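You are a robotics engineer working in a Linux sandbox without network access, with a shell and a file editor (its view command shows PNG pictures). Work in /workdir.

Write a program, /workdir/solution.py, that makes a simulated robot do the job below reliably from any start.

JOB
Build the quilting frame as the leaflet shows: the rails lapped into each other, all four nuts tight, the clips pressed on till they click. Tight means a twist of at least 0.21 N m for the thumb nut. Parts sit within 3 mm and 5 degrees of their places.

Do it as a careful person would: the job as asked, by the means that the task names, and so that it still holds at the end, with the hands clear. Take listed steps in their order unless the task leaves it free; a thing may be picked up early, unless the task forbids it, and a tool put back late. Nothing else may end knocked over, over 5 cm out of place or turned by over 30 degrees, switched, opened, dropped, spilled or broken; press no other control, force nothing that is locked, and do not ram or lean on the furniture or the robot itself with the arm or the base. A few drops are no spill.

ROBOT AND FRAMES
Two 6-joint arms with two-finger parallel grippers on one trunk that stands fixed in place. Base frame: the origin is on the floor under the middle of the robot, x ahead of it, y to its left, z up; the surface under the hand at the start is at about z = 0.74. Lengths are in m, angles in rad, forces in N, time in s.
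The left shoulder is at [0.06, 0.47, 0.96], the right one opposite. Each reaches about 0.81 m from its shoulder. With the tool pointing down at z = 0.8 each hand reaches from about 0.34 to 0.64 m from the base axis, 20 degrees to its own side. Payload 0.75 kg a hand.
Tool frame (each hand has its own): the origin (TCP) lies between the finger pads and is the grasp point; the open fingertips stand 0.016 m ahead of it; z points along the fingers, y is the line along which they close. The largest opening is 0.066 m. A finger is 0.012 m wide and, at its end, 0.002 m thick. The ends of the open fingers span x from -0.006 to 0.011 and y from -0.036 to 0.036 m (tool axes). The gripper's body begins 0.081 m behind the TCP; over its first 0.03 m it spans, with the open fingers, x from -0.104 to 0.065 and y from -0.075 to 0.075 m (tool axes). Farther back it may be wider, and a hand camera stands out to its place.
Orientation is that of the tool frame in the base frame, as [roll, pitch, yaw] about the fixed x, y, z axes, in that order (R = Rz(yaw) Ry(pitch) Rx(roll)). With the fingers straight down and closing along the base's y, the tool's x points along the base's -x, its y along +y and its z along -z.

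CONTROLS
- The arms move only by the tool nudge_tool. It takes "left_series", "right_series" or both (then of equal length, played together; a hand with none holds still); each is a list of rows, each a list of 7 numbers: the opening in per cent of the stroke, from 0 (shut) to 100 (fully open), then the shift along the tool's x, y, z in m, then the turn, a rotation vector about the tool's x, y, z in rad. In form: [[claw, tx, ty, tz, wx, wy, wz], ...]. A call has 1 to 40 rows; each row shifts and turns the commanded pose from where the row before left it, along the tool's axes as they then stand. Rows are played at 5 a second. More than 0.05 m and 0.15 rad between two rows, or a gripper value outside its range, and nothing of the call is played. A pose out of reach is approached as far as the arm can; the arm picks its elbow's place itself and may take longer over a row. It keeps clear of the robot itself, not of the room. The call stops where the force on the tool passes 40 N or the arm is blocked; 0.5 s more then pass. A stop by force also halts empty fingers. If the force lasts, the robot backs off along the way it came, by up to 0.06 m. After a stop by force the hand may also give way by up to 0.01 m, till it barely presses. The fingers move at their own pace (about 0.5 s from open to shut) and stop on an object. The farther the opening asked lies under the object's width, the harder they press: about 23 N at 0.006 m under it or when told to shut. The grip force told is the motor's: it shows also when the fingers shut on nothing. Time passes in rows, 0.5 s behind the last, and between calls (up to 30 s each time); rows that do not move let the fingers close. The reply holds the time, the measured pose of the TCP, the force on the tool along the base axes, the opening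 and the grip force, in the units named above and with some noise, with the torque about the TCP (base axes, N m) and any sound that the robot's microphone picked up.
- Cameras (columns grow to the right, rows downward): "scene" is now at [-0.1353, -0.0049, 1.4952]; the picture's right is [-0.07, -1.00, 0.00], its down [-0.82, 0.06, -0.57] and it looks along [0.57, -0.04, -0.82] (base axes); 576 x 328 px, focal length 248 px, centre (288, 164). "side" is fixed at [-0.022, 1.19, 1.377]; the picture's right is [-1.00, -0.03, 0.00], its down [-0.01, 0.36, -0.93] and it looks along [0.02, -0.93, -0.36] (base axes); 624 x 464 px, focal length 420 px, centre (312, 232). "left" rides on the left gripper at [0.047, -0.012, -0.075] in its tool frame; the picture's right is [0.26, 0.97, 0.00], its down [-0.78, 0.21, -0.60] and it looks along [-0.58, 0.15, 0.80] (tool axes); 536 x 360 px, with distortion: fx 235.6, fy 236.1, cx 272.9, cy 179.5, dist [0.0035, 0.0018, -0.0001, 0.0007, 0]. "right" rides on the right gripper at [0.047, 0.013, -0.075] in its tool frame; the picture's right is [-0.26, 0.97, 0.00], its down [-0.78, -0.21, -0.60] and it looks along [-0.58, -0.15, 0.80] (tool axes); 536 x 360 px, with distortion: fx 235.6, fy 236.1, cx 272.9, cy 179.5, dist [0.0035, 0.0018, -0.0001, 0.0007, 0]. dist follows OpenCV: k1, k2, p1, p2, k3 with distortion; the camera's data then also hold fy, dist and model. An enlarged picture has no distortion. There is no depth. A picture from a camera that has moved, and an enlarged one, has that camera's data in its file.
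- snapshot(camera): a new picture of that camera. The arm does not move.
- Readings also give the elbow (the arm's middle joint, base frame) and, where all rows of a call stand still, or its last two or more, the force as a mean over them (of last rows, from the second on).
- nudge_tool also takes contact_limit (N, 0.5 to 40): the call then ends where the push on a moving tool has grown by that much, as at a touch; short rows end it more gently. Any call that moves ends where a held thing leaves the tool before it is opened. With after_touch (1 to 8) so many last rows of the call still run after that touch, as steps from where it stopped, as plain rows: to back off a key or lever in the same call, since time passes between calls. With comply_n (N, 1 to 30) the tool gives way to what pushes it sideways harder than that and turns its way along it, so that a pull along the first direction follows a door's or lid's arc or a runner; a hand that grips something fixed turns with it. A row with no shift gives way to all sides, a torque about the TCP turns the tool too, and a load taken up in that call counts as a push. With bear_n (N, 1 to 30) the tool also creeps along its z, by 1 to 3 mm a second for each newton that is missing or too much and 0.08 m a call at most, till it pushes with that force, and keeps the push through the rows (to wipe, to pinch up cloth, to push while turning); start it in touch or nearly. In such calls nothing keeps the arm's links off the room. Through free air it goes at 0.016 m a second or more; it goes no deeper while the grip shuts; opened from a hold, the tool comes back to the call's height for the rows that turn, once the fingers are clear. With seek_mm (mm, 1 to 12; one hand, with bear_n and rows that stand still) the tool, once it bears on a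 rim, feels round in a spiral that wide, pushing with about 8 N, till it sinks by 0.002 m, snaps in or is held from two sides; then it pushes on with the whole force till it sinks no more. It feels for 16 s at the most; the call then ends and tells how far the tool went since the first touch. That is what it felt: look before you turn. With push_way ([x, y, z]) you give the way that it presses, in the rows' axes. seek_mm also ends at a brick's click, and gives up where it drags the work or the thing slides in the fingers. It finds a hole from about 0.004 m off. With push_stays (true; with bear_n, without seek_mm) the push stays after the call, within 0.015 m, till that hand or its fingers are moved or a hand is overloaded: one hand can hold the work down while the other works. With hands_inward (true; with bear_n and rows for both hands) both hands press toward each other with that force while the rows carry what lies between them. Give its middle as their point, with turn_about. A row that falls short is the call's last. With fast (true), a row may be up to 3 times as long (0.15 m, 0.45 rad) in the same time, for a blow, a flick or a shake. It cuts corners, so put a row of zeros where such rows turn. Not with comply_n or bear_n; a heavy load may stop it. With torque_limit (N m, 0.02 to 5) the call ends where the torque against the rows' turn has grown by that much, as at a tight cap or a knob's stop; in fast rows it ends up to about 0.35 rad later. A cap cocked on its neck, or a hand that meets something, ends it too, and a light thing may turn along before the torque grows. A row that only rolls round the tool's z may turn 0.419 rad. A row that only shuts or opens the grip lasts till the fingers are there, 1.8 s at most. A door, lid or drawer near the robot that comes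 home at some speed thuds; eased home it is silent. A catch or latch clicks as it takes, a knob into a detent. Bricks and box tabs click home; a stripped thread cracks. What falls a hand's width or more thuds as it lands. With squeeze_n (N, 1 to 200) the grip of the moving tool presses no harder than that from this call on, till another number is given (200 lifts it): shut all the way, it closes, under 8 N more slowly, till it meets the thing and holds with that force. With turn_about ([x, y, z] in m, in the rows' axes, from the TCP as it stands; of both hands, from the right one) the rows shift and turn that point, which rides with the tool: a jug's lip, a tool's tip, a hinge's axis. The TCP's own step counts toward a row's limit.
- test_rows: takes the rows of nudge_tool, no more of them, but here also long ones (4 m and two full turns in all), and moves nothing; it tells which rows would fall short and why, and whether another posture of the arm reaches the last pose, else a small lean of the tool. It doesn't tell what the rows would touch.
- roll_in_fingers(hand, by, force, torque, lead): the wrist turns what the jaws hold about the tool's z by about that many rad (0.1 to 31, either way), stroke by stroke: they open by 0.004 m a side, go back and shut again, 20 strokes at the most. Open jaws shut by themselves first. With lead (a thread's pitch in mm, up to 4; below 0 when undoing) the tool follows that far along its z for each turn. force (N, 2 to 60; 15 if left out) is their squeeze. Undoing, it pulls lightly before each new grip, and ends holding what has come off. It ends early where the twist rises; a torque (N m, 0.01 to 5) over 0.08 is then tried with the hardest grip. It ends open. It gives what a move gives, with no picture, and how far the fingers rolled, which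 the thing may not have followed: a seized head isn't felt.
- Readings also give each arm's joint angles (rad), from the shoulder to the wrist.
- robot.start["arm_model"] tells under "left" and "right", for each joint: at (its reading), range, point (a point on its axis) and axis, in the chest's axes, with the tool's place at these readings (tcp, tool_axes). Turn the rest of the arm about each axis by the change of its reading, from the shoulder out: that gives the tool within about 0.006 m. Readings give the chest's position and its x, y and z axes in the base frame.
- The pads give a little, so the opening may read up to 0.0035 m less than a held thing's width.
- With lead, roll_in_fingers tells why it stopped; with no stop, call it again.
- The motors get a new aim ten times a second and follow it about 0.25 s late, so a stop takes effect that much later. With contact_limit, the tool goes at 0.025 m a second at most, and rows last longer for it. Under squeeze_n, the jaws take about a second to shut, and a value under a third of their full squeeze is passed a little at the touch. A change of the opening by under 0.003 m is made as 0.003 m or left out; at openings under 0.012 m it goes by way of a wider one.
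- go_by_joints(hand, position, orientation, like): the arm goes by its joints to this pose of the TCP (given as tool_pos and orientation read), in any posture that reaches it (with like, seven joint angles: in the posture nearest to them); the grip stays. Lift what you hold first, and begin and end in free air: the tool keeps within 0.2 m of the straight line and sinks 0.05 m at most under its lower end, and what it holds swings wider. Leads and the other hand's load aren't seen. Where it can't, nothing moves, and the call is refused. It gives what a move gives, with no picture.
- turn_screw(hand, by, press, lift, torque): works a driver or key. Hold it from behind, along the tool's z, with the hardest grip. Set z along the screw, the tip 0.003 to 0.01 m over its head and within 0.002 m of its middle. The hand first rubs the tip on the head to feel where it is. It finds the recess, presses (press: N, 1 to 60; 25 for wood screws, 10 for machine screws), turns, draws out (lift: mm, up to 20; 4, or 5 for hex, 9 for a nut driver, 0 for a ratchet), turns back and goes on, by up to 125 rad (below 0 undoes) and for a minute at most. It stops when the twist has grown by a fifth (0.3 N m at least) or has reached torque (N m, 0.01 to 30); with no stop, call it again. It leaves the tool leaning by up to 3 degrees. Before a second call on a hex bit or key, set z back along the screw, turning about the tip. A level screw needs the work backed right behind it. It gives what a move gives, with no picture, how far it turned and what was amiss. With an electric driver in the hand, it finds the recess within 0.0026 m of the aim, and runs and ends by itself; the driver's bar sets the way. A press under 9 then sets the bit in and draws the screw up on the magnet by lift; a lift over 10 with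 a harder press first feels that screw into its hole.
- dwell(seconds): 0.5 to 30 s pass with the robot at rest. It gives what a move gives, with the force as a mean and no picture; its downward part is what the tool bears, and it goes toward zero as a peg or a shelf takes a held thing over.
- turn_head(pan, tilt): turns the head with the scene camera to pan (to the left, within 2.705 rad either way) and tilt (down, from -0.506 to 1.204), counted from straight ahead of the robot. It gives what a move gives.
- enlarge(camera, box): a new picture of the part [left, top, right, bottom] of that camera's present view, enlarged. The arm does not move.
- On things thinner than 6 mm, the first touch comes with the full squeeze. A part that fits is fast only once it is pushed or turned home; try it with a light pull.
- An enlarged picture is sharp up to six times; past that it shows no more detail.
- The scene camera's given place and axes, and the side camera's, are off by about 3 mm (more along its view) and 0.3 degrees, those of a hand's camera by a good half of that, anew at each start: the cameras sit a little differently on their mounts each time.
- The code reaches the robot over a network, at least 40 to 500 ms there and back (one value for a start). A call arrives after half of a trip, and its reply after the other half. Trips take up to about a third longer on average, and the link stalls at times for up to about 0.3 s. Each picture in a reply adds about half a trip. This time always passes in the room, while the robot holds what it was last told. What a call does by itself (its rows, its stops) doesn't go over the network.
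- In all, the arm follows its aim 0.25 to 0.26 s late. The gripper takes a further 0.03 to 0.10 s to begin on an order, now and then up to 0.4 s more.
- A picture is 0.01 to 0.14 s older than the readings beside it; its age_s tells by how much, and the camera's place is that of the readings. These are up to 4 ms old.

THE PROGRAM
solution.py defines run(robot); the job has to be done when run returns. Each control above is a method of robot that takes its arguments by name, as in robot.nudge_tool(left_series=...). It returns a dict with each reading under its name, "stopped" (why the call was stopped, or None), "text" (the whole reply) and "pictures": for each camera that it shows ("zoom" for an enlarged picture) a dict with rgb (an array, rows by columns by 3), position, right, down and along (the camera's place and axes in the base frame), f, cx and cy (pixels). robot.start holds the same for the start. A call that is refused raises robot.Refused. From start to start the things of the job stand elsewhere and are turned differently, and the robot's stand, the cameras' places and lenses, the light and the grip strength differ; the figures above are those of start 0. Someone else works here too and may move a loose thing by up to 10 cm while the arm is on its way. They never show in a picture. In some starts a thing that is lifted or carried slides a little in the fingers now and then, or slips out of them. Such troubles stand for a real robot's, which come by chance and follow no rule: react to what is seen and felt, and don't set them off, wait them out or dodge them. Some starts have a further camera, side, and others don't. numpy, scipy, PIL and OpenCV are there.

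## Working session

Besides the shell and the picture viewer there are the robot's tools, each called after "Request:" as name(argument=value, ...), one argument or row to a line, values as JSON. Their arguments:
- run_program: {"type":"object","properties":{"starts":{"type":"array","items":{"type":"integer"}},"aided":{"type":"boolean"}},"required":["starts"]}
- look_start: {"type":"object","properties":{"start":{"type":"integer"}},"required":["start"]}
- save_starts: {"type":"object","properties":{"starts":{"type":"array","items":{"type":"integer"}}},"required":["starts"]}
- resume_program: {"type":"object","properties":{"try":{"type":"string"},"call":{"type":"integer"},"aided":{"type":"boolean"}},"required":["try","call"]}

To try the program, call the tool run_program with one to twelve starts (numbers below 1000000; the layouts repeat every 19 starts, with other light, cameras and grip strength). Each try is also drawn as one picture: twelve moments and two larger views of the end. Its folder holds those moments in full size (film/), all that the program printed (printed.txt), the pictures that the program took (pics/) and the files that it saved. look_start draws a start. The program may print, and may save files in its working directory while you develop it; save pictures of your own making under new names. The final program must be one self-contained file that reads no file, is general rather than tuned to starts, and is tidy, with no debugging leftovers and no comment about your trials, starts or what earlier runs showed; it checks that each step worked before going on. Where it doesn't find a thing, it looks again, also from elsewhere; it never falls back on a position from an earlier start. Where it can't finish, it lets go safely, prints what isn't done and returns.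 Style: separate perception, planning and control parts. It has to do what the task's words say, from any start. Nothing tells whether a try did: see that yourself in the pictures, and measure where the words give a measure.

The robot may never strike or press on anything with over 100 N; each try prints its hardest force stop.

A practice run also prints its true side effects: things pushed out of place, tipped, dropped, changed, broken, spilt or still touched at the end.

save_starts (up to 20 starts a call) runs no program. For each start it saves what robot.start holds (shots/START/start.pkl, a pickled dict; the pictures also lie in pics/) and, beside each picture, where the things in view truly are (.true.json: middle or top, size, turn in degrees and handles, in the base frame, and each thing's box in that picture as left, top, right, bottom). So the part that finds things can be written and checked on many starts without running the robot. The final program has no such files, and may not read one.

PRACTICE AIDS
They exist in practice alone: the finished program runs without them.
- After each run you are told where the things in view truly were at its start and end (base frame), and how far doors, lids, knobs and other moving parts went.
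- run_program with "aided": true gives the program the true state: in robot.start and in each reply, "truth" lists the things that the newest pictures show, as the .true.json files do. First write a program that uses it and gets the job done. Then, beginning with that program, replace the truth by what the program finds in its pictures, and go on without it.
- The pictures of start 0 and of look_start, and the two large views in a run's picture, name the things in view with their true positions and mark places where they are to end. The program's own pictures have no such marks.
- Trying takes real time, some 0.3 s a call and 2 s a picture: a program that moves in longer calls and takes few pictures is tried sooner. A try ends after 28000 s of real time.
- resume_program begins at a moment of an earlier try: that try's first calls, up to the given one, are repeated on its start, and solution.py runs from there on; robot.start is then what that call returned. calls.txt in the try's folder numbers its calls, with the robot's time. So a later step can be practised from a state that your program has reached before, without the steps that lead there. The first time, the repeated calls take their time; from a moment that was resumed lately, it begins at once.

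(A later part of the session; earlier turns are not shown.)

```bash
cd /workdir && wc -l src/*.py && ls runs | tail -30
```

```text
   112 src/00_head.py
    48 src/10_kin.py
   198 src/20_shapes.py
   275 src/30_belief.py
   204 src/35_fit.py
   120 src/38_overview.py
    36 src/40_scene.py
   163 src/42_world.py
   384 src/50_plan.py
   132 src/60_arm.py
   492 src/70_build.py
  2164 total
029_start0
029_start1
029_start10
029_start16
029_start2
029_start4
030_start0
030_start1
030_start10
030_start14
030_start15
030_start16
030_start3
030_start4
030_start5
030_start6
030_start7
030_start8
031_start0
031_start1
031_start10
031_start14
031_start15
031_start16
031_start3
031_start4
031_start5
031_start6
031_start7
031_start8
```

```bash
cd /workdir && cat src/70_build.py
```

```text
class Builder:
    """Does the job, step by step, and checks each step."""

    PADS = Z * 0.01
    PITCH = 1.25 * MM
    TWIST, LEAST_TWIST = 0.34, 0.23     # N m: what is aimed at, and what will do where the fingers keep slipping first

    def __init__(self, robot):
        self.scene = Scene()
        self.base, self.cameras = self.scene.base, Cameras(robot, self.scene.belief)
        self.arms = {hand: Arm(robot, hand) for hand in self.cameras.hands.values()}
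        self.planner = Planner(self.scene, list(self.arms))
        self.steps, self.arm, self.held = leaflet(), None, None
        self.troubles = (Trouble, robot.Refused, ValueError)

    # ---- Moving about

    def use(self, hand):
        """Makes a hand the working one; the other waits aside."""
        if self.arm is not self.arms[hand]:
            self.park()
            self.arm = self.arms[hand]
            self.arm.restart()

    def park(self):
        if self.arm:
            self.travel(self.planner.lookout(self.arm.hand))
            self.arm = None

    def travel(self, T):
        arm = self.arm
        if not self.held:
            arm.opening = Arm.STROKE
        self.expect(arm.follow(self.planner.path(arm.hand, arm.aim, arm.hand.posture(T), self.held)))

    def move(self, T, step=0.02):
        self.expect(self.arm.line(T, step))

    def expect(self, arrived):
        if self.held and self.arm.empty():
            raise Slipped(f"the {self.held.kind.name} has left the fingers")
        if not arrived:
            raise Trouble("the arm was stopped: " + self.arm.reply["stopped"])

    # ---- Looking

    def watch(self, view, *bodies):
        evidence = self.scene.track(view, bodies)
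        for body in bodies:
            if evidence.share(body, 1) < 0.4:
                raise Trouble(f"the {body.kind.name} isn't seen where it should be")

    def look(self, *bodies):
        self.watch(self.cameras.whole(self.arm.hand), *bodies)

    def side_views(self, points):
        """Close-ups of a place from idle hands and from the head."""
        idle = [hand for hand, arm in self.arms.items() if arm is not self.arm]
        return [self.cameras.close_up(owner, points, 0.06) for owner in [*idle, self.cameras.head]]

    def viewpoints(self, target, hand=None, skipped=0):
        """Takes a hand's camera to up to three places from which it sees a point, and yields the hand at each."""
        hand = hand or self.planner.nearest_hand(target)
        self.use(hand)
        for T in np.roll(self.planner.vantages(hand, target), -skipped, 0)[:3]:
            self.travel(T)
            yield hand

    def survey(self):
        self.park()
        self.scene.survey(self.cameras.overview())

    def look_round(self, targets, hand=None):
        """Looks at places with a hand's camera, which shows both the things there and the arm's errors."""
        for k, target in enumerate(targets):
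            for view in map(self.cameras.whole, self.viewpoints(target, hand, k)):
                before, evidence = self.scene.belief.save(), self.scene.fit(view)
                shares = [evidence.share(body) for body in evidence.sought]
                if not shares or np.median(shares) > 0.6:
                    self.scene.search([view])
                    break
                self.scene.belief.restore(before)

    def get_bearings(self):
        for hand in self.arms:
            self.use(hand)
        self.cameras.aim_head((0.45, -0.03, TABLE))
        self.survey()
        if not self.base.known:
            raise Trouble("the base isn't seen")
        for hand in self.arms:
            tray = min((tray.pose()[:3, 3] for tray in self.scene.trays), key=lambda p: size(p - hand.kinematics.shoulder))
            self.look_round([tray + share * (self.base.middle() - tray) for share in (0.5, 0, 0, 1)], hand)

    def hunt(self, body):
        """Looks for a missing part with the hands' cameras, first where it was last."""
        targets = np.array([(x, y, TABLE) for x in (0.32, 0.5) for y in np.arange(-0.54, 0.55, 0.18)])
        targets = [self.base.middle(), *targets[self.scene.on_table(targets, 0)]]
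        for target in sorted(targets, key=lambda p: size(p - body.middle())):
            if not body.known:
                self.look_round([target])

    def examine(self, body):
        """Makes sure from nearby that a part is there, and finds which way up it lies."""
        middle, sightings = body.middle(), []
        for hand in self.viewpoints(middle):
            close_up = self.cameras.close_up(hand, apply(body.pose(), body.kind.corners), 0.03)
            sightings.append(self.scene.reconsider(body, self.cameras.whole(hand), close_up))
        body.doubtful, body.ratings = False, 0
        if sightings and not any(sightings):
            self.scene.phantoms.append((body.kind, middle))
            body.lose()
            raise Trouble(f"the {body.kind.name} isn't seen from nearby")

    # ---- Taking and leaving

    def approach(self, body, hold):
        """Brings the open fingers round a body, looking again at each stage."""
        arm, watched = self.arm, [self.base, body] if body.parent else [body]
        self.travel(body.pose() @ hold @ pose(-Z * Planner.APPROACH))
        self.look(*watched)
        for gap, arm.opening in ((0.055, Arm.STROKE), (0.03, np.clip(span(body.kind, hold) + FINGER_ROOM, 0.034, Arm.STROKE))):
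            self.move(body.pose() @ hold @ pose(-Z * gap))
            self.look(*watched)
        T = body.pose() @ hold
        arm.settle(T @ pose(-Z * 0.025), self.PADS, 0.0012, 4)
        self.move(T @ pose(-Z * MM), 0.006)
        if size(apply(arm.hand.pose(), self.PADS) - apply(T, self.PADS)) > 0.006 or arm.settle(T, self.PADS, MM, 3) > 0.003:
            self.planner.failures.append(T)
            raise Trouble(f"the fingers don't get round the {body.kind.name}")

    def close_on(self, body, hold=pose()):
        if abs(self.arm.grip(0) + MM - span(body.kind, hold)) > 0.004:
            self.planner.failures.append(self.arm.hand.pose())
            raise Trouble(f"the fingers didn't close on the {body.kind.name}")

    def take(self, body, hand, hold):
        self.use(hand)
        self.approach(body, hold)
        self.close_on(body, hold)
        local = inverse(hand.pose()) @ body.pose()
        local = turned(local, swing((local @ hold)[:3, 1], Y), self.PADS)
        local = shifted(local, -Y * apply(local @ hold, self.PADS)[1])
        body.put(hand.pose() @ local, doubt([1, 0.5, 1], [1.5, 2, 1]), hand)
        self.held = body

    def pick(self, body, hand, hold):
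        self.take(body, hand, hold)
        self.move(shifted(hand.pose(), Z * 0.035), 0.007)
        self.look(body)

    def let_go(self, parent=None):
        """Opens the hand and draws it back."""
        arm, body, self.held = self.arm, self.held, None
        if body:
            body.put(body.kind.settled(body.pose()), doubt([1, 1, 2], 2 * min(1, 0.1 / body.kind.extent[0])), parent)
        arm.grip(min(Arm.STROKE, max(arm.opening, arm.hand.width + FINGER_ROOM)))
        self.move(arm.hand.pose() @ pose(-Z * 0.045), 0.012)

    def set_down(self, places, fees=0):
        body = self.held
        place = self.planner.placing(self.arm.hand, body, places, 0.04, fees)
        self.travel(shifted(place, Z * 0.025) @ inverse(body.local()))
        self.find_load()
        self.move(shifted(place, Z * 0.008) @ inverse(body.local()), 0.008)
        self.arm.settle(shifted(place, Z * 0.006) @ inverse(body.local()), self.PADS, 0.0012, 4)
        self.move(place @ inverse(body.local()), 0.002)
        self.let_go()
        self.look(body)

    def find_load(self):
        """Finds the load anew, as it may slide or swing in the fingers; tells whether it is still held much as it was."""
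        body, view = self.held, self.cameras.whole(self.arm.hand)
        body.loosen(doubt([0.8, 0, 0.8], [0, 1.5, 0]))
        if self.scene.track(view, [body]).share(body, 1) > 0.4:
            return True
        swung = [turned(body.local(), Y * angle * DEG, self.PADS) for angle in sorted(range(-90, 91, 6), key=abs)]
        self.scene.find_among(body, view.owner, swung, doubt([3, 1, 3], [2, 3, 1]), [view])
        return False

    def check_load(self):
        if not self.find_load():
            raise Trouble(f"the {self.held.kind.name} has swung in the fingers")

    # ---- Bringing the base within reach

    def draw_base_near(self, goal):
        """Slides the base by two studs, one in each hand."""
        holds = dict(zip(self.arms.values(), self.planner.stud_holds(goal)))
        self.park()
        try:
            for self.arm, hold in holds.items():
                self.approach(self.base, hold)
                self.close_on(self.base)
                self.base.loosen(self.base.freedom() / 4)
            start = self.base.pose()
            way = difference(goal, start)
            places = [moved(start, share * way) for share in np.linspace(0, 1 + 0.003 / max(0.05, size(way[:3])), 30)[1:]]
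            grips = {arm: inverse(start) @ arm.hand.pose() for arm in holds}
            play({arm: arm.rows(arm.leading([arm.hand.posture(T @ grips[arm]) for T in places])) for arm in holds})
            (a, b), (c, d) = zip(*[(apply(start @ grips[arm], self.PADS), apply(arm.hand.pose(), self.PADS)) for arm in holds])
            end = turned(start, Z * wrap(heading(d - c) - heading(b - a)), (a + b) / 2)
            self.base.slide(shifted(end, (c + d - a - b) / 2 * [1, 1, 0]))
        finally:
            for self.arm in holds:
                self.let_go()
                self.park()

    def bring_base_near(self, first_heading):
        for _ in range(3):
            goal = self.planner.work_place(first_heading)
            if goal is None:
                return
            self.draw_base_near(goal)
            self.survey()

    # ---- Mounting

    def fetch(self, seat):
        """Gets a part into a hand that can put it on a seat, changing hand or grip on the way if need be."""
        for body in self.scene.parts:
            if body.kind is seat.kind and not body.known:
                self.hunt(body)
        for body in self.scene.loose(seat.kind):
            if body.doubtful:
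                self.examine(body)
        for body in self.planner.candidates(seat):
            for _ in range(6):
                cost, hand, hold, station = self.planner.route(body, seat)
                if cost == np.inf:
                    break
                body.doubtful = not body.kind.upright(body.pose())
                self.pick(body, hand, hold)
                if station is None:
                    return
                self.set_down(station)
                if body.doubtful:
                    self.examine(body)
        raise Trouble(f"no {seat.kind.name} can be brought to its place")

    def over(self, seat, rise):
        """The tool's pose that holds the load above a seat."""
        return shifted(self.base.pose() @ seat.place, Z * rise) @ inverse(self.held.local())

    def offsets(self, seat):
        """How far the bores or ends of the load are from where they belong."""
        return apply(self.held.pose(), seat.kind.marks) - apply(self.base.pose() @ seat.place, seat.kind.marks)

    def bring_over(self, seat):
        hand, body = self.arm.hand, self.held
        place = self.planner.placing(hand, body, self.base.pose() @ seat.place, seat.entry + 0.015)
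        seat.place = inverse(self.base.pose()) @ place
        sight = (self.over(seat, 0) @ hand.mount)[:3, 2]
        beyond = unit(sight * [1, 1, 0]) * 0.05 * max(0, -sight[2] - 0.4) * body.kind.round
        self.travel(shifted(self.over(seat, seat.entry + 0.022), beyond))
        self.check_load()
        self.look(self.base)
        self.watch(self.cameras.close_up(hand, [*apply(place, body.kind.marks) + Z * seat.entry, body.middle()], 0.025))

    def put_on(self, seat):
        """Lowers the load onto a seat and leaves it there."""
        arm, body, seat.body = self.arm, self.held, None
        arm.clicked = False
        with contextlib.suppress(Slipped):      # it may have dropped into its place
            for gate in seat.gates:
                self.pass_gate(seat, gate)
            tips = apply(seat.place @ inverse(body.local()), hand_cloud(0.024)[0][:4])
            self.move(self.over(seat, max(seat.rise, seat.place[2, 3] - tips[:, 2].min())), 0.004)
            if seat.kind is SHORT_RAIL:
                self.wiggle(seat, -0.002, 0.005)
            if seat.push:
                arm.press(self.over(seat, 0), seat.push)
        seat.body, seat.clicked = body, arm.clicked and seat.kind is CLIP
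        self.let_go(self.base)

    def pass_gate(self, seat, gate):
        """Lowers the load past a height at which it may catch; if it does, feels round, then lifts it and aims anew."""
        arm, body = self.arm, self.held

        def caught():
            return self.offsets(seat)[:, 2].max() > gate - 0.003

        for attempt in range(8):
            if not caught():
                return
            short = -arm.hand.pose()[:3, 2] * [MM, MM, 0]   # a leaning hand slides forward when it meets something
            if attempt or gate == seat.entry:
                self.move(shifted(self.over(seat, gate + 0.005), short), 0.008)
                self.check_load()
                body.loosen(doubt([0.6, 0.15, 0.6], [0.4, 1.2, 0.2]))
                self.scene.fit_all(self.side_views(apply(body.pose(), body.kind.marks)))
                arm.settle(shifted(self.over(seat, gate + 0.002), short), apply(body.local(), body.kind.marks), 0.0005)
            self.move(shifted(self.over(seat, gate - 0.006), short), 0.002)
            if caught() and body.kind.round and attempt:
                arm.seek()
            elif caught() and not body.kind.round and (attempt > 1 or gate != seat.entry):
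                self.wiggle(seat, gate - 0.006, 0.004 + MM * min(attempt, 4))
            self.base.loosen(self.base.freedom() / 5)
            if gate == seat.entry and not caught():
                self.check_load()
        if caught():
            raise Trouble(f"the {body.kind.name} doesn't go on")

    def wiggle(self, seat, rise, reach):
        """Stirs the load over its seat while it bears lightly on what it has caught on."""
        T, middle, length = self.over(seat, rise), self.held.middle(), max(0.15, seat.kind.extent[0])
        phases = np.linspace(0, 2 * np.pi, 37)[1:, None]
        sways = reach * np.minimum(1, 2 * np.sin(phases / 2)) * np.sin(phases * [4, 3, 5])
        poses = [shifted(turned(T, Z * spin / length, middle), [x, y, 0]) for x, y, spin in sways]
        self.expect(self.arm.follow([self.arm.hand.posture(T) for T in poses]))

    def inspect(self, seat):
        """Tells how far the highest corner of a part that was let go stands above its seat."""
        body, kind = seat.body, seat.kind
        corners = apply(self.base.pose() @ seat.place, kind.corners)
        self.base.loosen(self.base.freedom() / 3)
        for hand in itertools.chain([self.arm.hand] if self.arm else [], self.viewpoints(corners.mean(axis=0))):
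            views = [self.cameras.close_up(hand, corners, 0.08), *self.side_views(corners)]
            if self.scene.find_among(body, self.base, seat.perches(), doubt(0.8, 0) + body.swings(seat.place, 1), views):
                rises = apply(body.local(), kind.corners)[:, 2] - apply(seat.place, kind.corners)[:, 2]
                if rises.mean() > -0.002:
                    return rises.mean() if kind.round else rises.max()
        seat.body = None
        body.lose()
        raise Trouble(f"the {kind.name} isn't seen at its place")

    def press_home(self, seat):
        """Presses a clip that sits loosely on its rail with the shut fingertips."""
        clip = seat.body
        hand, hold = self.planner.best_hold(clip)
        self.use(hand)
        top = shifted(hold, Z * (CLIP.height - apply(hold, hand_cloud(0)[0])[:, 2].min()))
        self.travel(shifted(clip.pose() @ top, Z * 0.04))
        self.look(self.base, clip)
        self.arm.grip(0)
        self.move(shifted(clip.pose() @ top, Z * 0.004), 0.008)
        self.arm.settle(shifted(clip.pose() @ top, Z * 0.003), self.PADS, MM, 4)
        self.arm.clicked = False
        self.arm.press(shifted(clip.pose() @ top, -Z * seat.rise), seat.push + 4)
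        seat.clicked = self.arm.clicked
        self.move(shifted(hand.pose(), Z * 0.03), 0.008)
        self.arm.grip(Arm.STROKE)
        if not seat.clicked and self.inspect(seat) > MM:
            self.planner.failures.append(clip.pose() @ hold)
            raise Trouble("the clip doesn't click on")

    # ---- Tightening

    def tighten(self, seat):
        """Runs a nut down stroke by stroke, then twists it tight."""
        nut = seat.body
        nut.put(self.base.pose() @ pose([*seat.place[:2, 3], nut.local()[2, 3]]), doubt([0.3, 0.3, 0.6], 0.1), self.base)
        hand, arc = self.planner.stroke(nut)
        self.use(hand)
        self.approach(nut, arc[0])
        down, enough = False, self.TWIST
        for count in range(14 + 480 // len(arc)):
            if down:
                twist = self.twist(nut, arc)
                if twist > enough:
                    self.let_go()
                    return
                enough = max(self.LEAST_TWIST, enough - 0.03 * (twist > 0.18))
            else:
                self.close_on(nut)
                free = self.arm.follow([hand.posture(shifted(nut.pose() @ T, -Z * MM)) for T in arc[1:]], torque_limit=0.12)
                down = not free or self.arm.twist(nut.middle()) > 0.15
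            if self.off_centre(nut, arc) > 0.009:
                raise Trouble("the fingers slid off the nut")
            reached = np.argmax(np.sum((nut.pose() @ arc)[:, :3, 1] * hand.pose()[:3, 1], axis=1))
            self.arm.grip(span(NUT) + FINGER_ROOM)
            self.expect(self.arm.follow([hand.posture(nut.pose() @ T) for T in arc[reached::-1]]))
            nut.anchor[2, 3] -= min(self.PITCH * reached / 48, max(0, nut.local()[2, 3] - seat.place[2, 3]))
            nut.loosen(doubt([0, 0, 0.3 + 0.7 * down], 0))
            self.base.loosen(self.base.freedom() / 4)
            self.look(self.base)
            if down or count % 4 == 3:
                self.scene.fit_all(self.side_views(nut.middle()))
                down = down and nut.local()[2, 3] < seat.place[2, 3] + 0.002
            self.arm.settle(nut.pose() @ arc[0], self.PADS, MM, 3)
        raise Trouble("the nut doesn't get tight")

    def off_centre(self, nut, arc):
        """How far the hand has strayed from turning about a nut's axis."""
        return size((apply(self.arm.hand.pose() @ inverse(arc[0]), NUT.middle) - nut.middle())[:2])

    def twist(self, nut, arc):
        """Turns a nut on in small steps till it is tight; gives the greatest twist beyond the arm's own friction."""
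        arm, twists, greatest = self.arm, [0], 0
        poses = [turned(nut.pose() @ arc[0], -Z * angle * DEG, nut.middle()) for angle in np.arange(3, min(7.5 * (len(arc) - 1), 70), 3)]
        self.move(poses[0])
        idle = arm.twist(nut.middle())
        self.close_on(nut)
        for T in poses[1:]:
            self.move(T)
            twists.append(arm.twist(nut.middle()) - idle)
            greatest = max(greatest, np.mean(twists[-2:]))
            if greatest > self.TWIST or self.off_centre(nut, arc) > 0.005:
                break
        return greatest

    # ---- The whole job

    def withdraw(self):
        """Takes the working hand straight out of whatever it is among, with its load if it still has it."""
        arm = self.arm
        arm.restart()
        if self.held:
            arm.grip(0)
            if arm.empty():
                self.held.lose()
                self.held = None
        if self.held:
            rise = Planner.CLEAR_HEIGHT - 0.015 - self.held.kind.bounds(self.held.pose())[0][2]
            self.move(shifted(arm.hand.pose(), Z * max(0, rise)), 0.005)
        elif arm.hand.pose()[2, 3] < Planner.CLEAR_HEIGHT + 0.01:
            self.let_go()

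    def recover(self):
        """Gets the hands clear and empty, and takes stock."""
        if self.arm:
            self.withdraw()
        self.survey()
        if self.held:
            body = self.held
            self.use(body.parent)
            self.find_load()
            places, fees = self.planner.turning_stations(body)
            body.doubtful = True
            self.set_down(places, fees + 4 * ~body.kind.upright(places))

    def persist(self, action, *arguments):
        """Carries out an action, taking stock and beginning it anew after each trouble."""
        for attempt in itertools.count():
            try:
                if attempt:
                    self.recover()
                return action(*arguments)
            except self.troubles:
                if attempt == 9:
                    raise

    def fill(self, seat):
        if not self.base.known:
            raise Trouble("the base isn't seen")
        if not seat.body:
            self.fetch(seat)
            self.bring_over(seat)
            self.put_on(seat)
        for attempt in itertools.count():
            if seat.clicked or self.inspect(seat) < seat.rise + 0.002:
                break
            if attempt == 3:
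                raise Trouble(f"the {seat.kind.name} doesn't go down")
            self.take(seat.body, *self.planner.best_hold(seat.body))
            self.put_on(seat)
        if seat.kind is NUT:
            self.tighten(seat)
        else:
            if seat.kind is CLIP and not seat.clicked:
                self.press_home(seat)
            seat.body.put(self.base.pose() @ seat.place, doubt([0.6, 0.6, 0.3], 0) + seat.body.swings(seat.place, 0.4), self.base)
        seat.done = True

    def build(self):
        self.persist(self.get_bearings)
        self.persist(self.bring_base_near, heading(self.base.pose()[:3, 0]))
        self.assemble()

    def assemble(self):
        for step in self.steps:
            for seat in sorted([seat for seat in step if not seat.done], key=self.planner.ease):
                self.persist(self.fill, seat)
        self.persist(self.park)

    def give_up(self, reason):
        for action in (self.recover, lambda: self.held and self.let_go(), self.park):
            with contextlib.suppress(*self.troubles):
                action()
        left = collections.Counter(seat.kind.name for step in self.steps for seat in step if not seat.done)
        print(f"Stopped: {reason}. Not done: " + ", ".join(f"{count} x {name}" for name, count in left.items()))


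def run(robot):
    builder = Builder(robot)
    try:
        builder.build()
        print("The frame is built.")
    except builder.troubles as trouble:
        builder.give_up(trouble)
```

```bash
cd /workdir && cat src/00_head.py src/10_kin.py src/20_shapes.py
```

```text
"""Builds the quilting frame: legs, long rails, short rails, washers, thumb nuts, clips."""
import collections
import contextlib
import itertools
import re

import cv2
import numpy as np
from scipy import ndimage
from scipy.linalg import block_diag
from scipy.spatial.transform import Rotation

MM = 0.001
DEG = np.pi / 180
X, Y, Z = np.eye(3)


class Trouble(Exception):
    """A step didn't turn out as planned."""


class Slipped(Trouble):
    """A load has left the fingers."""


# ======================================================================================
# Geometry
# ======================================================================================

def first(items):
    return items[0]


def unit(v):
    return v / np.maximum(np.linalg.norm(v, axis=-1, keepdims=True), 1e-12)


def size(v):
    return float(np.linalg.norm(v))


def wrap(angle, period=2 * np.pi):
    return (angle + period / 2) % period - period / 2


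def rotation(vector):
    return cv2.Rodrigues(np.asarray(vector, float))[0]


def rotation_vector(matrix):
    v = np.array([matrix[2, 1] - matrix[1, 2], matrix[0, 2] - matrix[2, 0], matrix[1, 0] - matrix[0, 1]]) / 2
    sine, cosine = size(v), (np.trace(matrix) - 1) / 2
    if cosine < -0.9:
        return Rotation.from_matrix(matrix).as_rotvec()
    return v * np.arctan2(sine, cosine) / max(sine, 1e-12)


def pose(position=(0, 0, 0), axes=np.eye(3)):
    T = np.eye(4)
    T[:3, :3], T[:3, 3] = axes, position
    return T


def inverse(T):
    return pose(-T[:3, :3].T @ T[:3, 3], T[:3, :3].T)


def apply(T, points):
    return np.asarray(points) @ T[:3, :3].T + T[:3, 3]


def shifted(T, offset):
    return pose(T[:3, 3] + offset, T[:3, :3])


def turned(T, vector, about=None):
    """T turned by a rotation vector about a point, by default its own origin."""
    about = T[:3, 3] if about is None else about
    R = rotation(vector)
    return pose(about + R @ (T[:3, 3] - about), R @ T[:3, :3])


def difference(A, B):
    """The shift and the rotation vector that lead from pose B to pose A."""
    return np.concatenate([A[:3, 3] - B[:3, 3], rotation_vector(A[:3, :3] @ B[:3, :3].T)])


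def moved(T, step):
    return pose(T[:3, 3] + step[:3], rotation(step[3:]) @ T[:3, :3])


def heading(v):
    return np.arctan2(v[1], v[0])


def swing(a, b):
    """The shortest rotation vector that takes direction a to direction b."""
    axis = np.cross(a, b)
    return unit(axis) * np.arctan2(size(axis), a @ b)


def box_corners(low, high):
    return np.array(list(itertools.product(*zip(low, high))))


def twists(point, axes=np.eye(3)):
    """Twists, taken at the origin, of shifts along the axes and of turns about them through the point."""
    J = np.zeros((6, 6))
    J[:3, :3], J[3:, 3:] = axes, axes
    J[:3, 3:] = np.cross(point, axes.T).T
    return J


class Kinematics:
    """One arm as its motors know it. Joint angles are counted as on the right arm."""

    def __init__(self, model, chest):
        used = [0, 1, 3, 4, 5, 6]
        points = np.array(model["point"])[used] + chest
        self.shoulder, elbow, wrist = points[1], points[2], points[4]
        self.upper, self.fore = size(elbow - self.shoulder), size(wrist - elbow)
        self.hand = size(np.array(model["tcp"]) + chest - wrist)
        outward = unit((wrist - self.shoulder) * [1, 1, 0])
        self.lean = np.arctan2((elbow - self.shoulder) @ outward, (elbow - self.shoulder)[2]) - model["at"][1]
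        self.low, self.high = np.array(model["range"])[used].T

    def chain(self, q):
        """The tool's pose, and for each joint a point on it and the axes of the link that it turns."""
        axes, R = [], np.eye(3)
        for axis, angle in zip((Z, Y, Y, Z, Y, Z), q + np.array([0, self.lean, -self.lean, 0, 0, 0])):
            R = R @ rotation(axis * angle)
            axes.append(R)
        elbow = self.shoulder + self.upper * axes[1][:, 2]
        wrist = elbow + self.fore * axes[2][:, 2]
        return pose(wrist + self.hand * R[:, 2], R), np.array([self.shoulder] * 2 + [elbow] + [wrist] * 3), axes

    def forward(self, q):
        return self.chain(q)[0]

    def solve(self, T):
        """Joint angles for a pose or a stack of poses; out of reach the elbow comes out straight."""
        R = T[..., :3, :3]
        wrist = T[..., :3, 3] - self.hand * R[..., 2] - self.shoulder
        span = np.linalg.norm(wrist, axis=-1)
        turn = np.arctan2(wrist[..., 1], wrist[..., 0])
        bend = np.arccos(np.clip((span ** 2 - self.upper ** 2 - self.fore ** 2) / (2 * self.upper * self.fore), -1, 1))
        upper = np.arccos(wrist[..., 2] / span) - np.arctan2(self.fore * np.sin(bend),
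                                                            self.upper + self.fore * np.cos(bend))
        c, s, ct, st = np.cos(upper + bend), np.sin(upper + bend), np.cos(turn), np.sin(turn)
        forearm = np.stack([np.stack(row, -1) for row in ((c * ct, c * st, -s), (-st, ct, 0 * c), (s * ct, s * st, c))], -2)
        W = forearm @ R
        return np.stack([turn, upper - self.lean, bend + self.lean, np.arctan2(W[..., 1, 2], W[..., 0, 2]),
                         np.arccos(np.clip(W[..., 2, 2], -1, 1)), np.arctan2(W[..., 2, 1], -W[..., 2, 0])], -1)

    def slack(self, q):
        """How far, in rad, a posture keeps from the joints' ends, a straight elbow and a straight wrist."""
        low, high = self.low + 0.1, self.high - 0.1
        low[2], low[4] = self.lean + 0.25, 0.2
        return np.minimum(q - low, high - q).min(axis=-1)


# ======================================================================================
# The kit: shapes of its parts, each with its origin in the middle of its underside
# ======================================================================================

# A tone lists the ways in which a surface's log colour may stand out from what lies beside it.
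DARK = [[-.33, -.33, -.33]]
ORANGE = [[1, 0, -1]]
TEAL = [[-1, 1, 0]]
BRASS = [[-0.4, 1.5, -1.1], [0.3, 0.4, -1]]
WHITE = [[.33, .33, .33], [-1, 0, 1]]
WOOD = [[1, 0, -1], [.3, .3, .3], [-.15, -.15, -.15]]
STEEL = [[-1, 0, 1], [.15, .15, .15], [-.15, -.15, -.15]]


def rounded(eye, points, tangents, outward, bevel):
    """Outline points of a solid whose edges are rounded, with their tangents and outward normals."""
    normals = unit(np.cross(tangents, points - eye))
    normals *= np.sign(np.sum(normals * outward, axis=1))[:, None]
    return points + bevel * normals, tangents, normals


def spread(length, spacing):
    count = max(1, int(length / spacing))
    return (np.arange(count) + 0.5) / count * length


class Cylinder:
    """An upright cylinder; its measures are given in mm."""

    def __init__(self, radius, bottom, top, tone, bevel=0.5, at=(0, 0)):
        self.radius, self.bottom, self.top, self.bevel = np.array([radius, bottom, top, bevel]) * MM
        self.at, self.tone = np.array([*at, 0]) * MM, tone
        self.low, self.high = self.at + np.array([[-radius, -radius, bottom], [radius, radius, top]]) * MM

    def outline(self, eye, spacing):
        radius, bottom, top = self.radius - self.bevel, self.bottom + self.bevel, self.top - self.bevel
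        facing = heading(eye - self.at)
        half = np.arccos(min(1, radius / max(size((eye - self.at)[:2]), 1e-9)))
        angles = facing + spread(2 * np.pi, min(0.4, spacing / self.radius))
        near = np.abs(wrap(angles - facing)) < half
        upper = near != (eye[2] > top)
        radial = np.stack([np.cos(angles), np.sin(angles), 0 * angles], 1)
        heights, tangents = np.where(upper, top, bottom), np.cross(Z, radial)
        outward = radial + np.where(upper, 1, -1)[:, None] * Z
        if half > 0:
            along = bottom + spread(top - bottom, spacing)
            for angle in (facing - half, facing + half):
                side = np.tile([np.cos(angle), np.sin(angle), 0], (len(along), 1))
                radial, outward = np.vstack([radial, side]), np.vstack([outward, side])
                heights, tangents = np.append(heights, along), np.vstack([tangents, 0 * side + Z])
        return rounded(eye, self.at + radius * radial + heights[:, None] * Z, tangents, outward, self.bevel)

    def crossing(self, eye, rays):
        """Where each ray from the eye enters, in ray lengths; infinite for a miss."""
        start = (eye - self.at)[:2]
        a, b = np.sum(rays[:, :2] ** 2, axis=1) + 1e-12, rays[:, :2] @ start
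        square = b * b - a * (start @ start - self.radius ** 2)
        root = np.sqrt(np.maximum(square, 0))
        ends = (np.array([self.bottom, self.top]) - eye[2]) / (rays[:, 2:] + 1e-12)
        enter, leave = np.maximum((-b - root) / a, ends.min(1)), np.minimum((root - b) / a, ends.max(1))
        return np.where((square > 0) & (enter < leave) & (enter > 0), enter, np.inf)

    def distance(self, points):
        beside = np.linalg.norm(points[..., :2] - self.at[:2], axis=-1) - self.radius
        beyond = np.maximum(self.bottom - points[..., 2], points[..., 2] - self.top)
        return np.hypot(np.maximum(beside, 0), np.maximum(beyond, 0)) + np.minimum(np.maximum(beside, beyond), 0)


class Block:
    """A box between two corners; its measures are given in mm."""

    def __init__(self, xs, ys, zs, tone, bevel=0.5):
        self.low, self.high = np.sort([xs, ys, zs]).T * MM
        self.bevel, self.tone = bevel * MM, tone

    def outline(self, eye, spacing):
        corners = np.array([self.low + self.bevel, self.high - self.bevel])
        seen = np.array([eye < corners[0], eye > corners[1]])
        edges = [np.zeros((0, 3, 3))]
        for k, a, b in itertools.product(range(3), (0, 1), (0, 1)):
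            i, j = (k + 1) % 3, (k + 2) % 3
            if seen[a, i] != seen[b, j]:
                along = corners[0, k] + spread(corners[1, k] - corners[0, k], spacing)
                edge = np.zeros((len(along), 3, 3))
                edge[:, 0, i], edge[:, 0, j], edge[:, 0, k] = corners[a, i], corners[b, j], along
                edge[:, 1, k], edge[:, 2, i], edge[:, 2, j] = 1, 2 * a - 1, 2 * b - 1
                edges.append(edge)
        return rounded(eye, *np.concatenate(edges).transpose(1, 0, 2), self.bevel)

    def crossing(self, eye, rays):
        a, b = [(corner - eye) / (rays + 1e-12) for corner in (self.low + self.bevel / 3, self.high - self.bevel / 3)]
        enter, leave = np.minimum(a, b).max(1), np.maximum(a, b).min(1)
        return np.where((enter < leave) & (enter > 0), enter, np.inf)

    def distance(self, points):
        beyond = np.maximum(self.low - points, points - self.high)
        return np.linalg.norm(np.maximum(beyond, 0), axis=-1) + np.minimum(beyond.max(axis=-1), 0)


class Bore:
    """The mouth of an upright hole, facing up or down; its measures are given in mm."""

    bevel = 0

    def __init__(self, radius, height, facing=1, at=(0, 0), tone=DARK):
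        self.radius, self.at, self.facing, self.tone = radius * MM, np.array([*at, height]) * MM, facing, tone

    def outline(self, eye, spacing):
        angles = spread(2 * np.pi, min(0.5, spacing / self.radius))
        if unit(eye - self.at)[2] * self.facing < 0.2:
            angles = angles[:0]
        radial = np.stack([np.cos(angles), np.sin(angles), 0 * angles], 1)
        return rounded(eye, self.at + self.radius * radial, np.cross(Z, radial), radial, 0)


class Kind:
    """A sort of thing. Its first rest is the right way up; the others are ways in which it may have fallen."""

    def __init__(self, name, materials, hull, solids=(), bores=(), rests=(), reversible=False):
        self.name, self.materials, self.hull = name, materials, hull
        self.solids, self.bores = list(solids) or [hull], list(bores)
        self.round, self.reversible = isinstance(hull, Cylinder), reversible
        self.extent = np.array([2 * hull.radius] * 2 + [hull.top]) if self.round else hull.high - hull.low
        self.height = self.extent[2]
        self.middle = Z * self.height / 2
        self.marks = np.array([bore.at for bore in bores if bore.facing < 0] or [0 * X] * self.round
                              or [X * self.extent[0] / 2, -X * self.extent[0] / 2])
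        self.corners = box_corners(np.min([s.low for s in self.solids], 0), np.max([s.high for s in self.solids], 0))
        self.rests = [rotation(np.multiply(turn, DEG)) for turn in [(0, 0, 0), *rests]]
        spins = [rotation(Z * angle * DEG) for angle in range(0, 360, 10 if self.round else 180)]
        spins += [R @ rotation(Y * np.pi) for R in spins if reversible]
        self.symmetries = np.array([pose(self.middle - R @ self.middle, R) for R in spins])

    def bounds(self, T):
        corners = apply(T, self.corners)
        return corners.min(axis=0), corners.max(axis=0)

    def resting(self, point, yaw, rest=np.eye(3)):
        """The pose of the thing lying in a rest with its middle over a point of a level surface."""
        return pose(point + Z * (np.abs(rest[2]) @ self.extent) / 2, rotation(Z * yaw) @ rest) @ pose(-self.middle)

    def upright(self, T):
        return (np.abs(T) if self.reversible else T)[..., 2, 2] > 0.72

    def settled(self, T):
        """The pose into which the thing tips when it is let go on a level surface."""
        corners, axis = apply(T, self.corners), np.argmax(np.abs(T[2, :3]))
        edge = corners[corners[:, 2] < corners[:, 2].min() + 2 * MM].mean(axis=0)
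        return turned(T, swing(T[:3, axis] * np.sign(T[2, axis]), Z), edge)

    def cloud(self, spacing=0.01):
        """Points on a grid that fills the thing's hull."""
        grid = np.meshgrid(*[np.linspace(-e / 2, e / 2, 2 + int(e / spacing)) for e in self.extent])
        points = np.stack(grid, -1).reshape(-1, 3)
        if self.round:
            points[:, :2] /= np.maximum(1, np.linalg.norm(points[:, :2], axis=1, keepdims=True) / self.hull.radius)
        return points + self.middle


def slab(length, width, height, tone=WOOD, bevel=0.5):
    return Block((-length / 2, length / 2), (-width / 2, width / 2), (0, height), tone, bevel)


def rail_kind(name, hole, lap):
    solids, bores = [slab(2 * hole - 25, 24, 16, bevel=1)], []
    for s in (-1, 1):
        solids += [Block((s * (hole - 12.5), s * (hole + 12.5)), (-12, 12), lap, WOOD, 1),
                   Block((s * (hole + 12.5), s * (hole + 24)), (-12, 12), (0, 16), WOOD, 1)]
        bores += [Bore(5, lap[1], 1, (s * hole, 0)), Bore(5, lap[0], -1, (s * hole, 0))]
    return Kind(name, {"wood": 1, "plate": 0.8, "brass": 0.6, "tray": 0.4}, slab(2 * hole + 48, 24, 16), solids, bores,
                [UPSIDE_DOWN, ON_LEFT, ON_RIGHT])


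UPSIDE_DOWN, ON_LEFT, ON_RIGHT, ON_FRONT, ON_BACK = (0, 180, 0), (-90, 0, 0), (90, 0, 0), (0, 90, 0), (0, -90, 0)
CORNERS = [(110, 75), (-110, 75), (-110, -75), (110, -75)]
BASE = Kind("base", {"plate": 1, "wood": 0.7}, slab(270, 200, 20, ORANGE, 3),
            [Block((-135, 135), (-100, 100), (2, 20), ORANGE, 3.5)] + [Cylinder(4, 20, 114, STEEL, 1.6, at) for at in CORNERS])
LEG = Kind("leg", {"white": 1, "black": 0.6}, Cylinder(12, 0, 60, WHITE, 1), [], [Bore(4.6, 60), Bore(4.6, 0, -1)],
           [ON_FRONT], True)
LONG_RAIL = rail_kind("long rail", 110, (0, 8))
SHORT_RAIL = rail_kind("short rail", 75, (8, 16))
WASHER = Kind("washer", {"black": 1}, Cylinder(12, 0, 5, DARK, 1), reversible=True)
NUT = Kind("thumb nut", {"brass": 1}, Cylinder(13.7, 0, 16, BRASS), [Cylinder(13.6, 5, 16, BRASS, 1.2), Cylinder(8.3, 0, 5, BRASS, 0.3)],
           [Bore(4.2, 16), Bore(4.2, 0, -1)], [UPSIDE_DOWN, ON_FRONT, ON_BACK])
CLIP = Kind("clip", {"teal": 1}, slab(40, 30.6, 17), [Block((-20, 20), (-15.3, 15.3), (14, 17), TEAL, 1.2)]
            + [Block((-20, 20), (s * 12.3, s * 15.3), (0, 15), TEAL) for s in (-1, 1)],
            [], [UPSIDE_DOWN, ON_LEFT, ON_RIGHT, ON_FRONT, ON_BACK])
TRAY = slab(300, 230, 8)
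PARTS_TRAY = Kind("parts tray", {"tray": 1, "white": 0.5, "teal": 0.4, "brass": 0.4}, TRAY,
                  [TRAY] + [Cylinder(4, 8, 24, WOOD, at=(x, y)) for x in (-37.5, 112.5) for y in (-81, -27, 27, 81)])
RAIL_TRAY = Kind("rail tray", {"felt": 1, "wood": 0.2}, slab(286, 206, 8), [slab(300, 220, 8)])
PLATFORM = Kind("platform", None, slab(200, 1400, 100))
EASEL = Kind("easel", None, slab(200, 450, 400))
KIT = {LONG_RAIL: 2, SHORT_RAIL: 2, LEG: 4, CLIP: 4, NUT: 4, WASHER: 4}

TABLE = 0.74
STUDS = np.array([(x, y, 114) for x, y in CORNERS]) * MM
```

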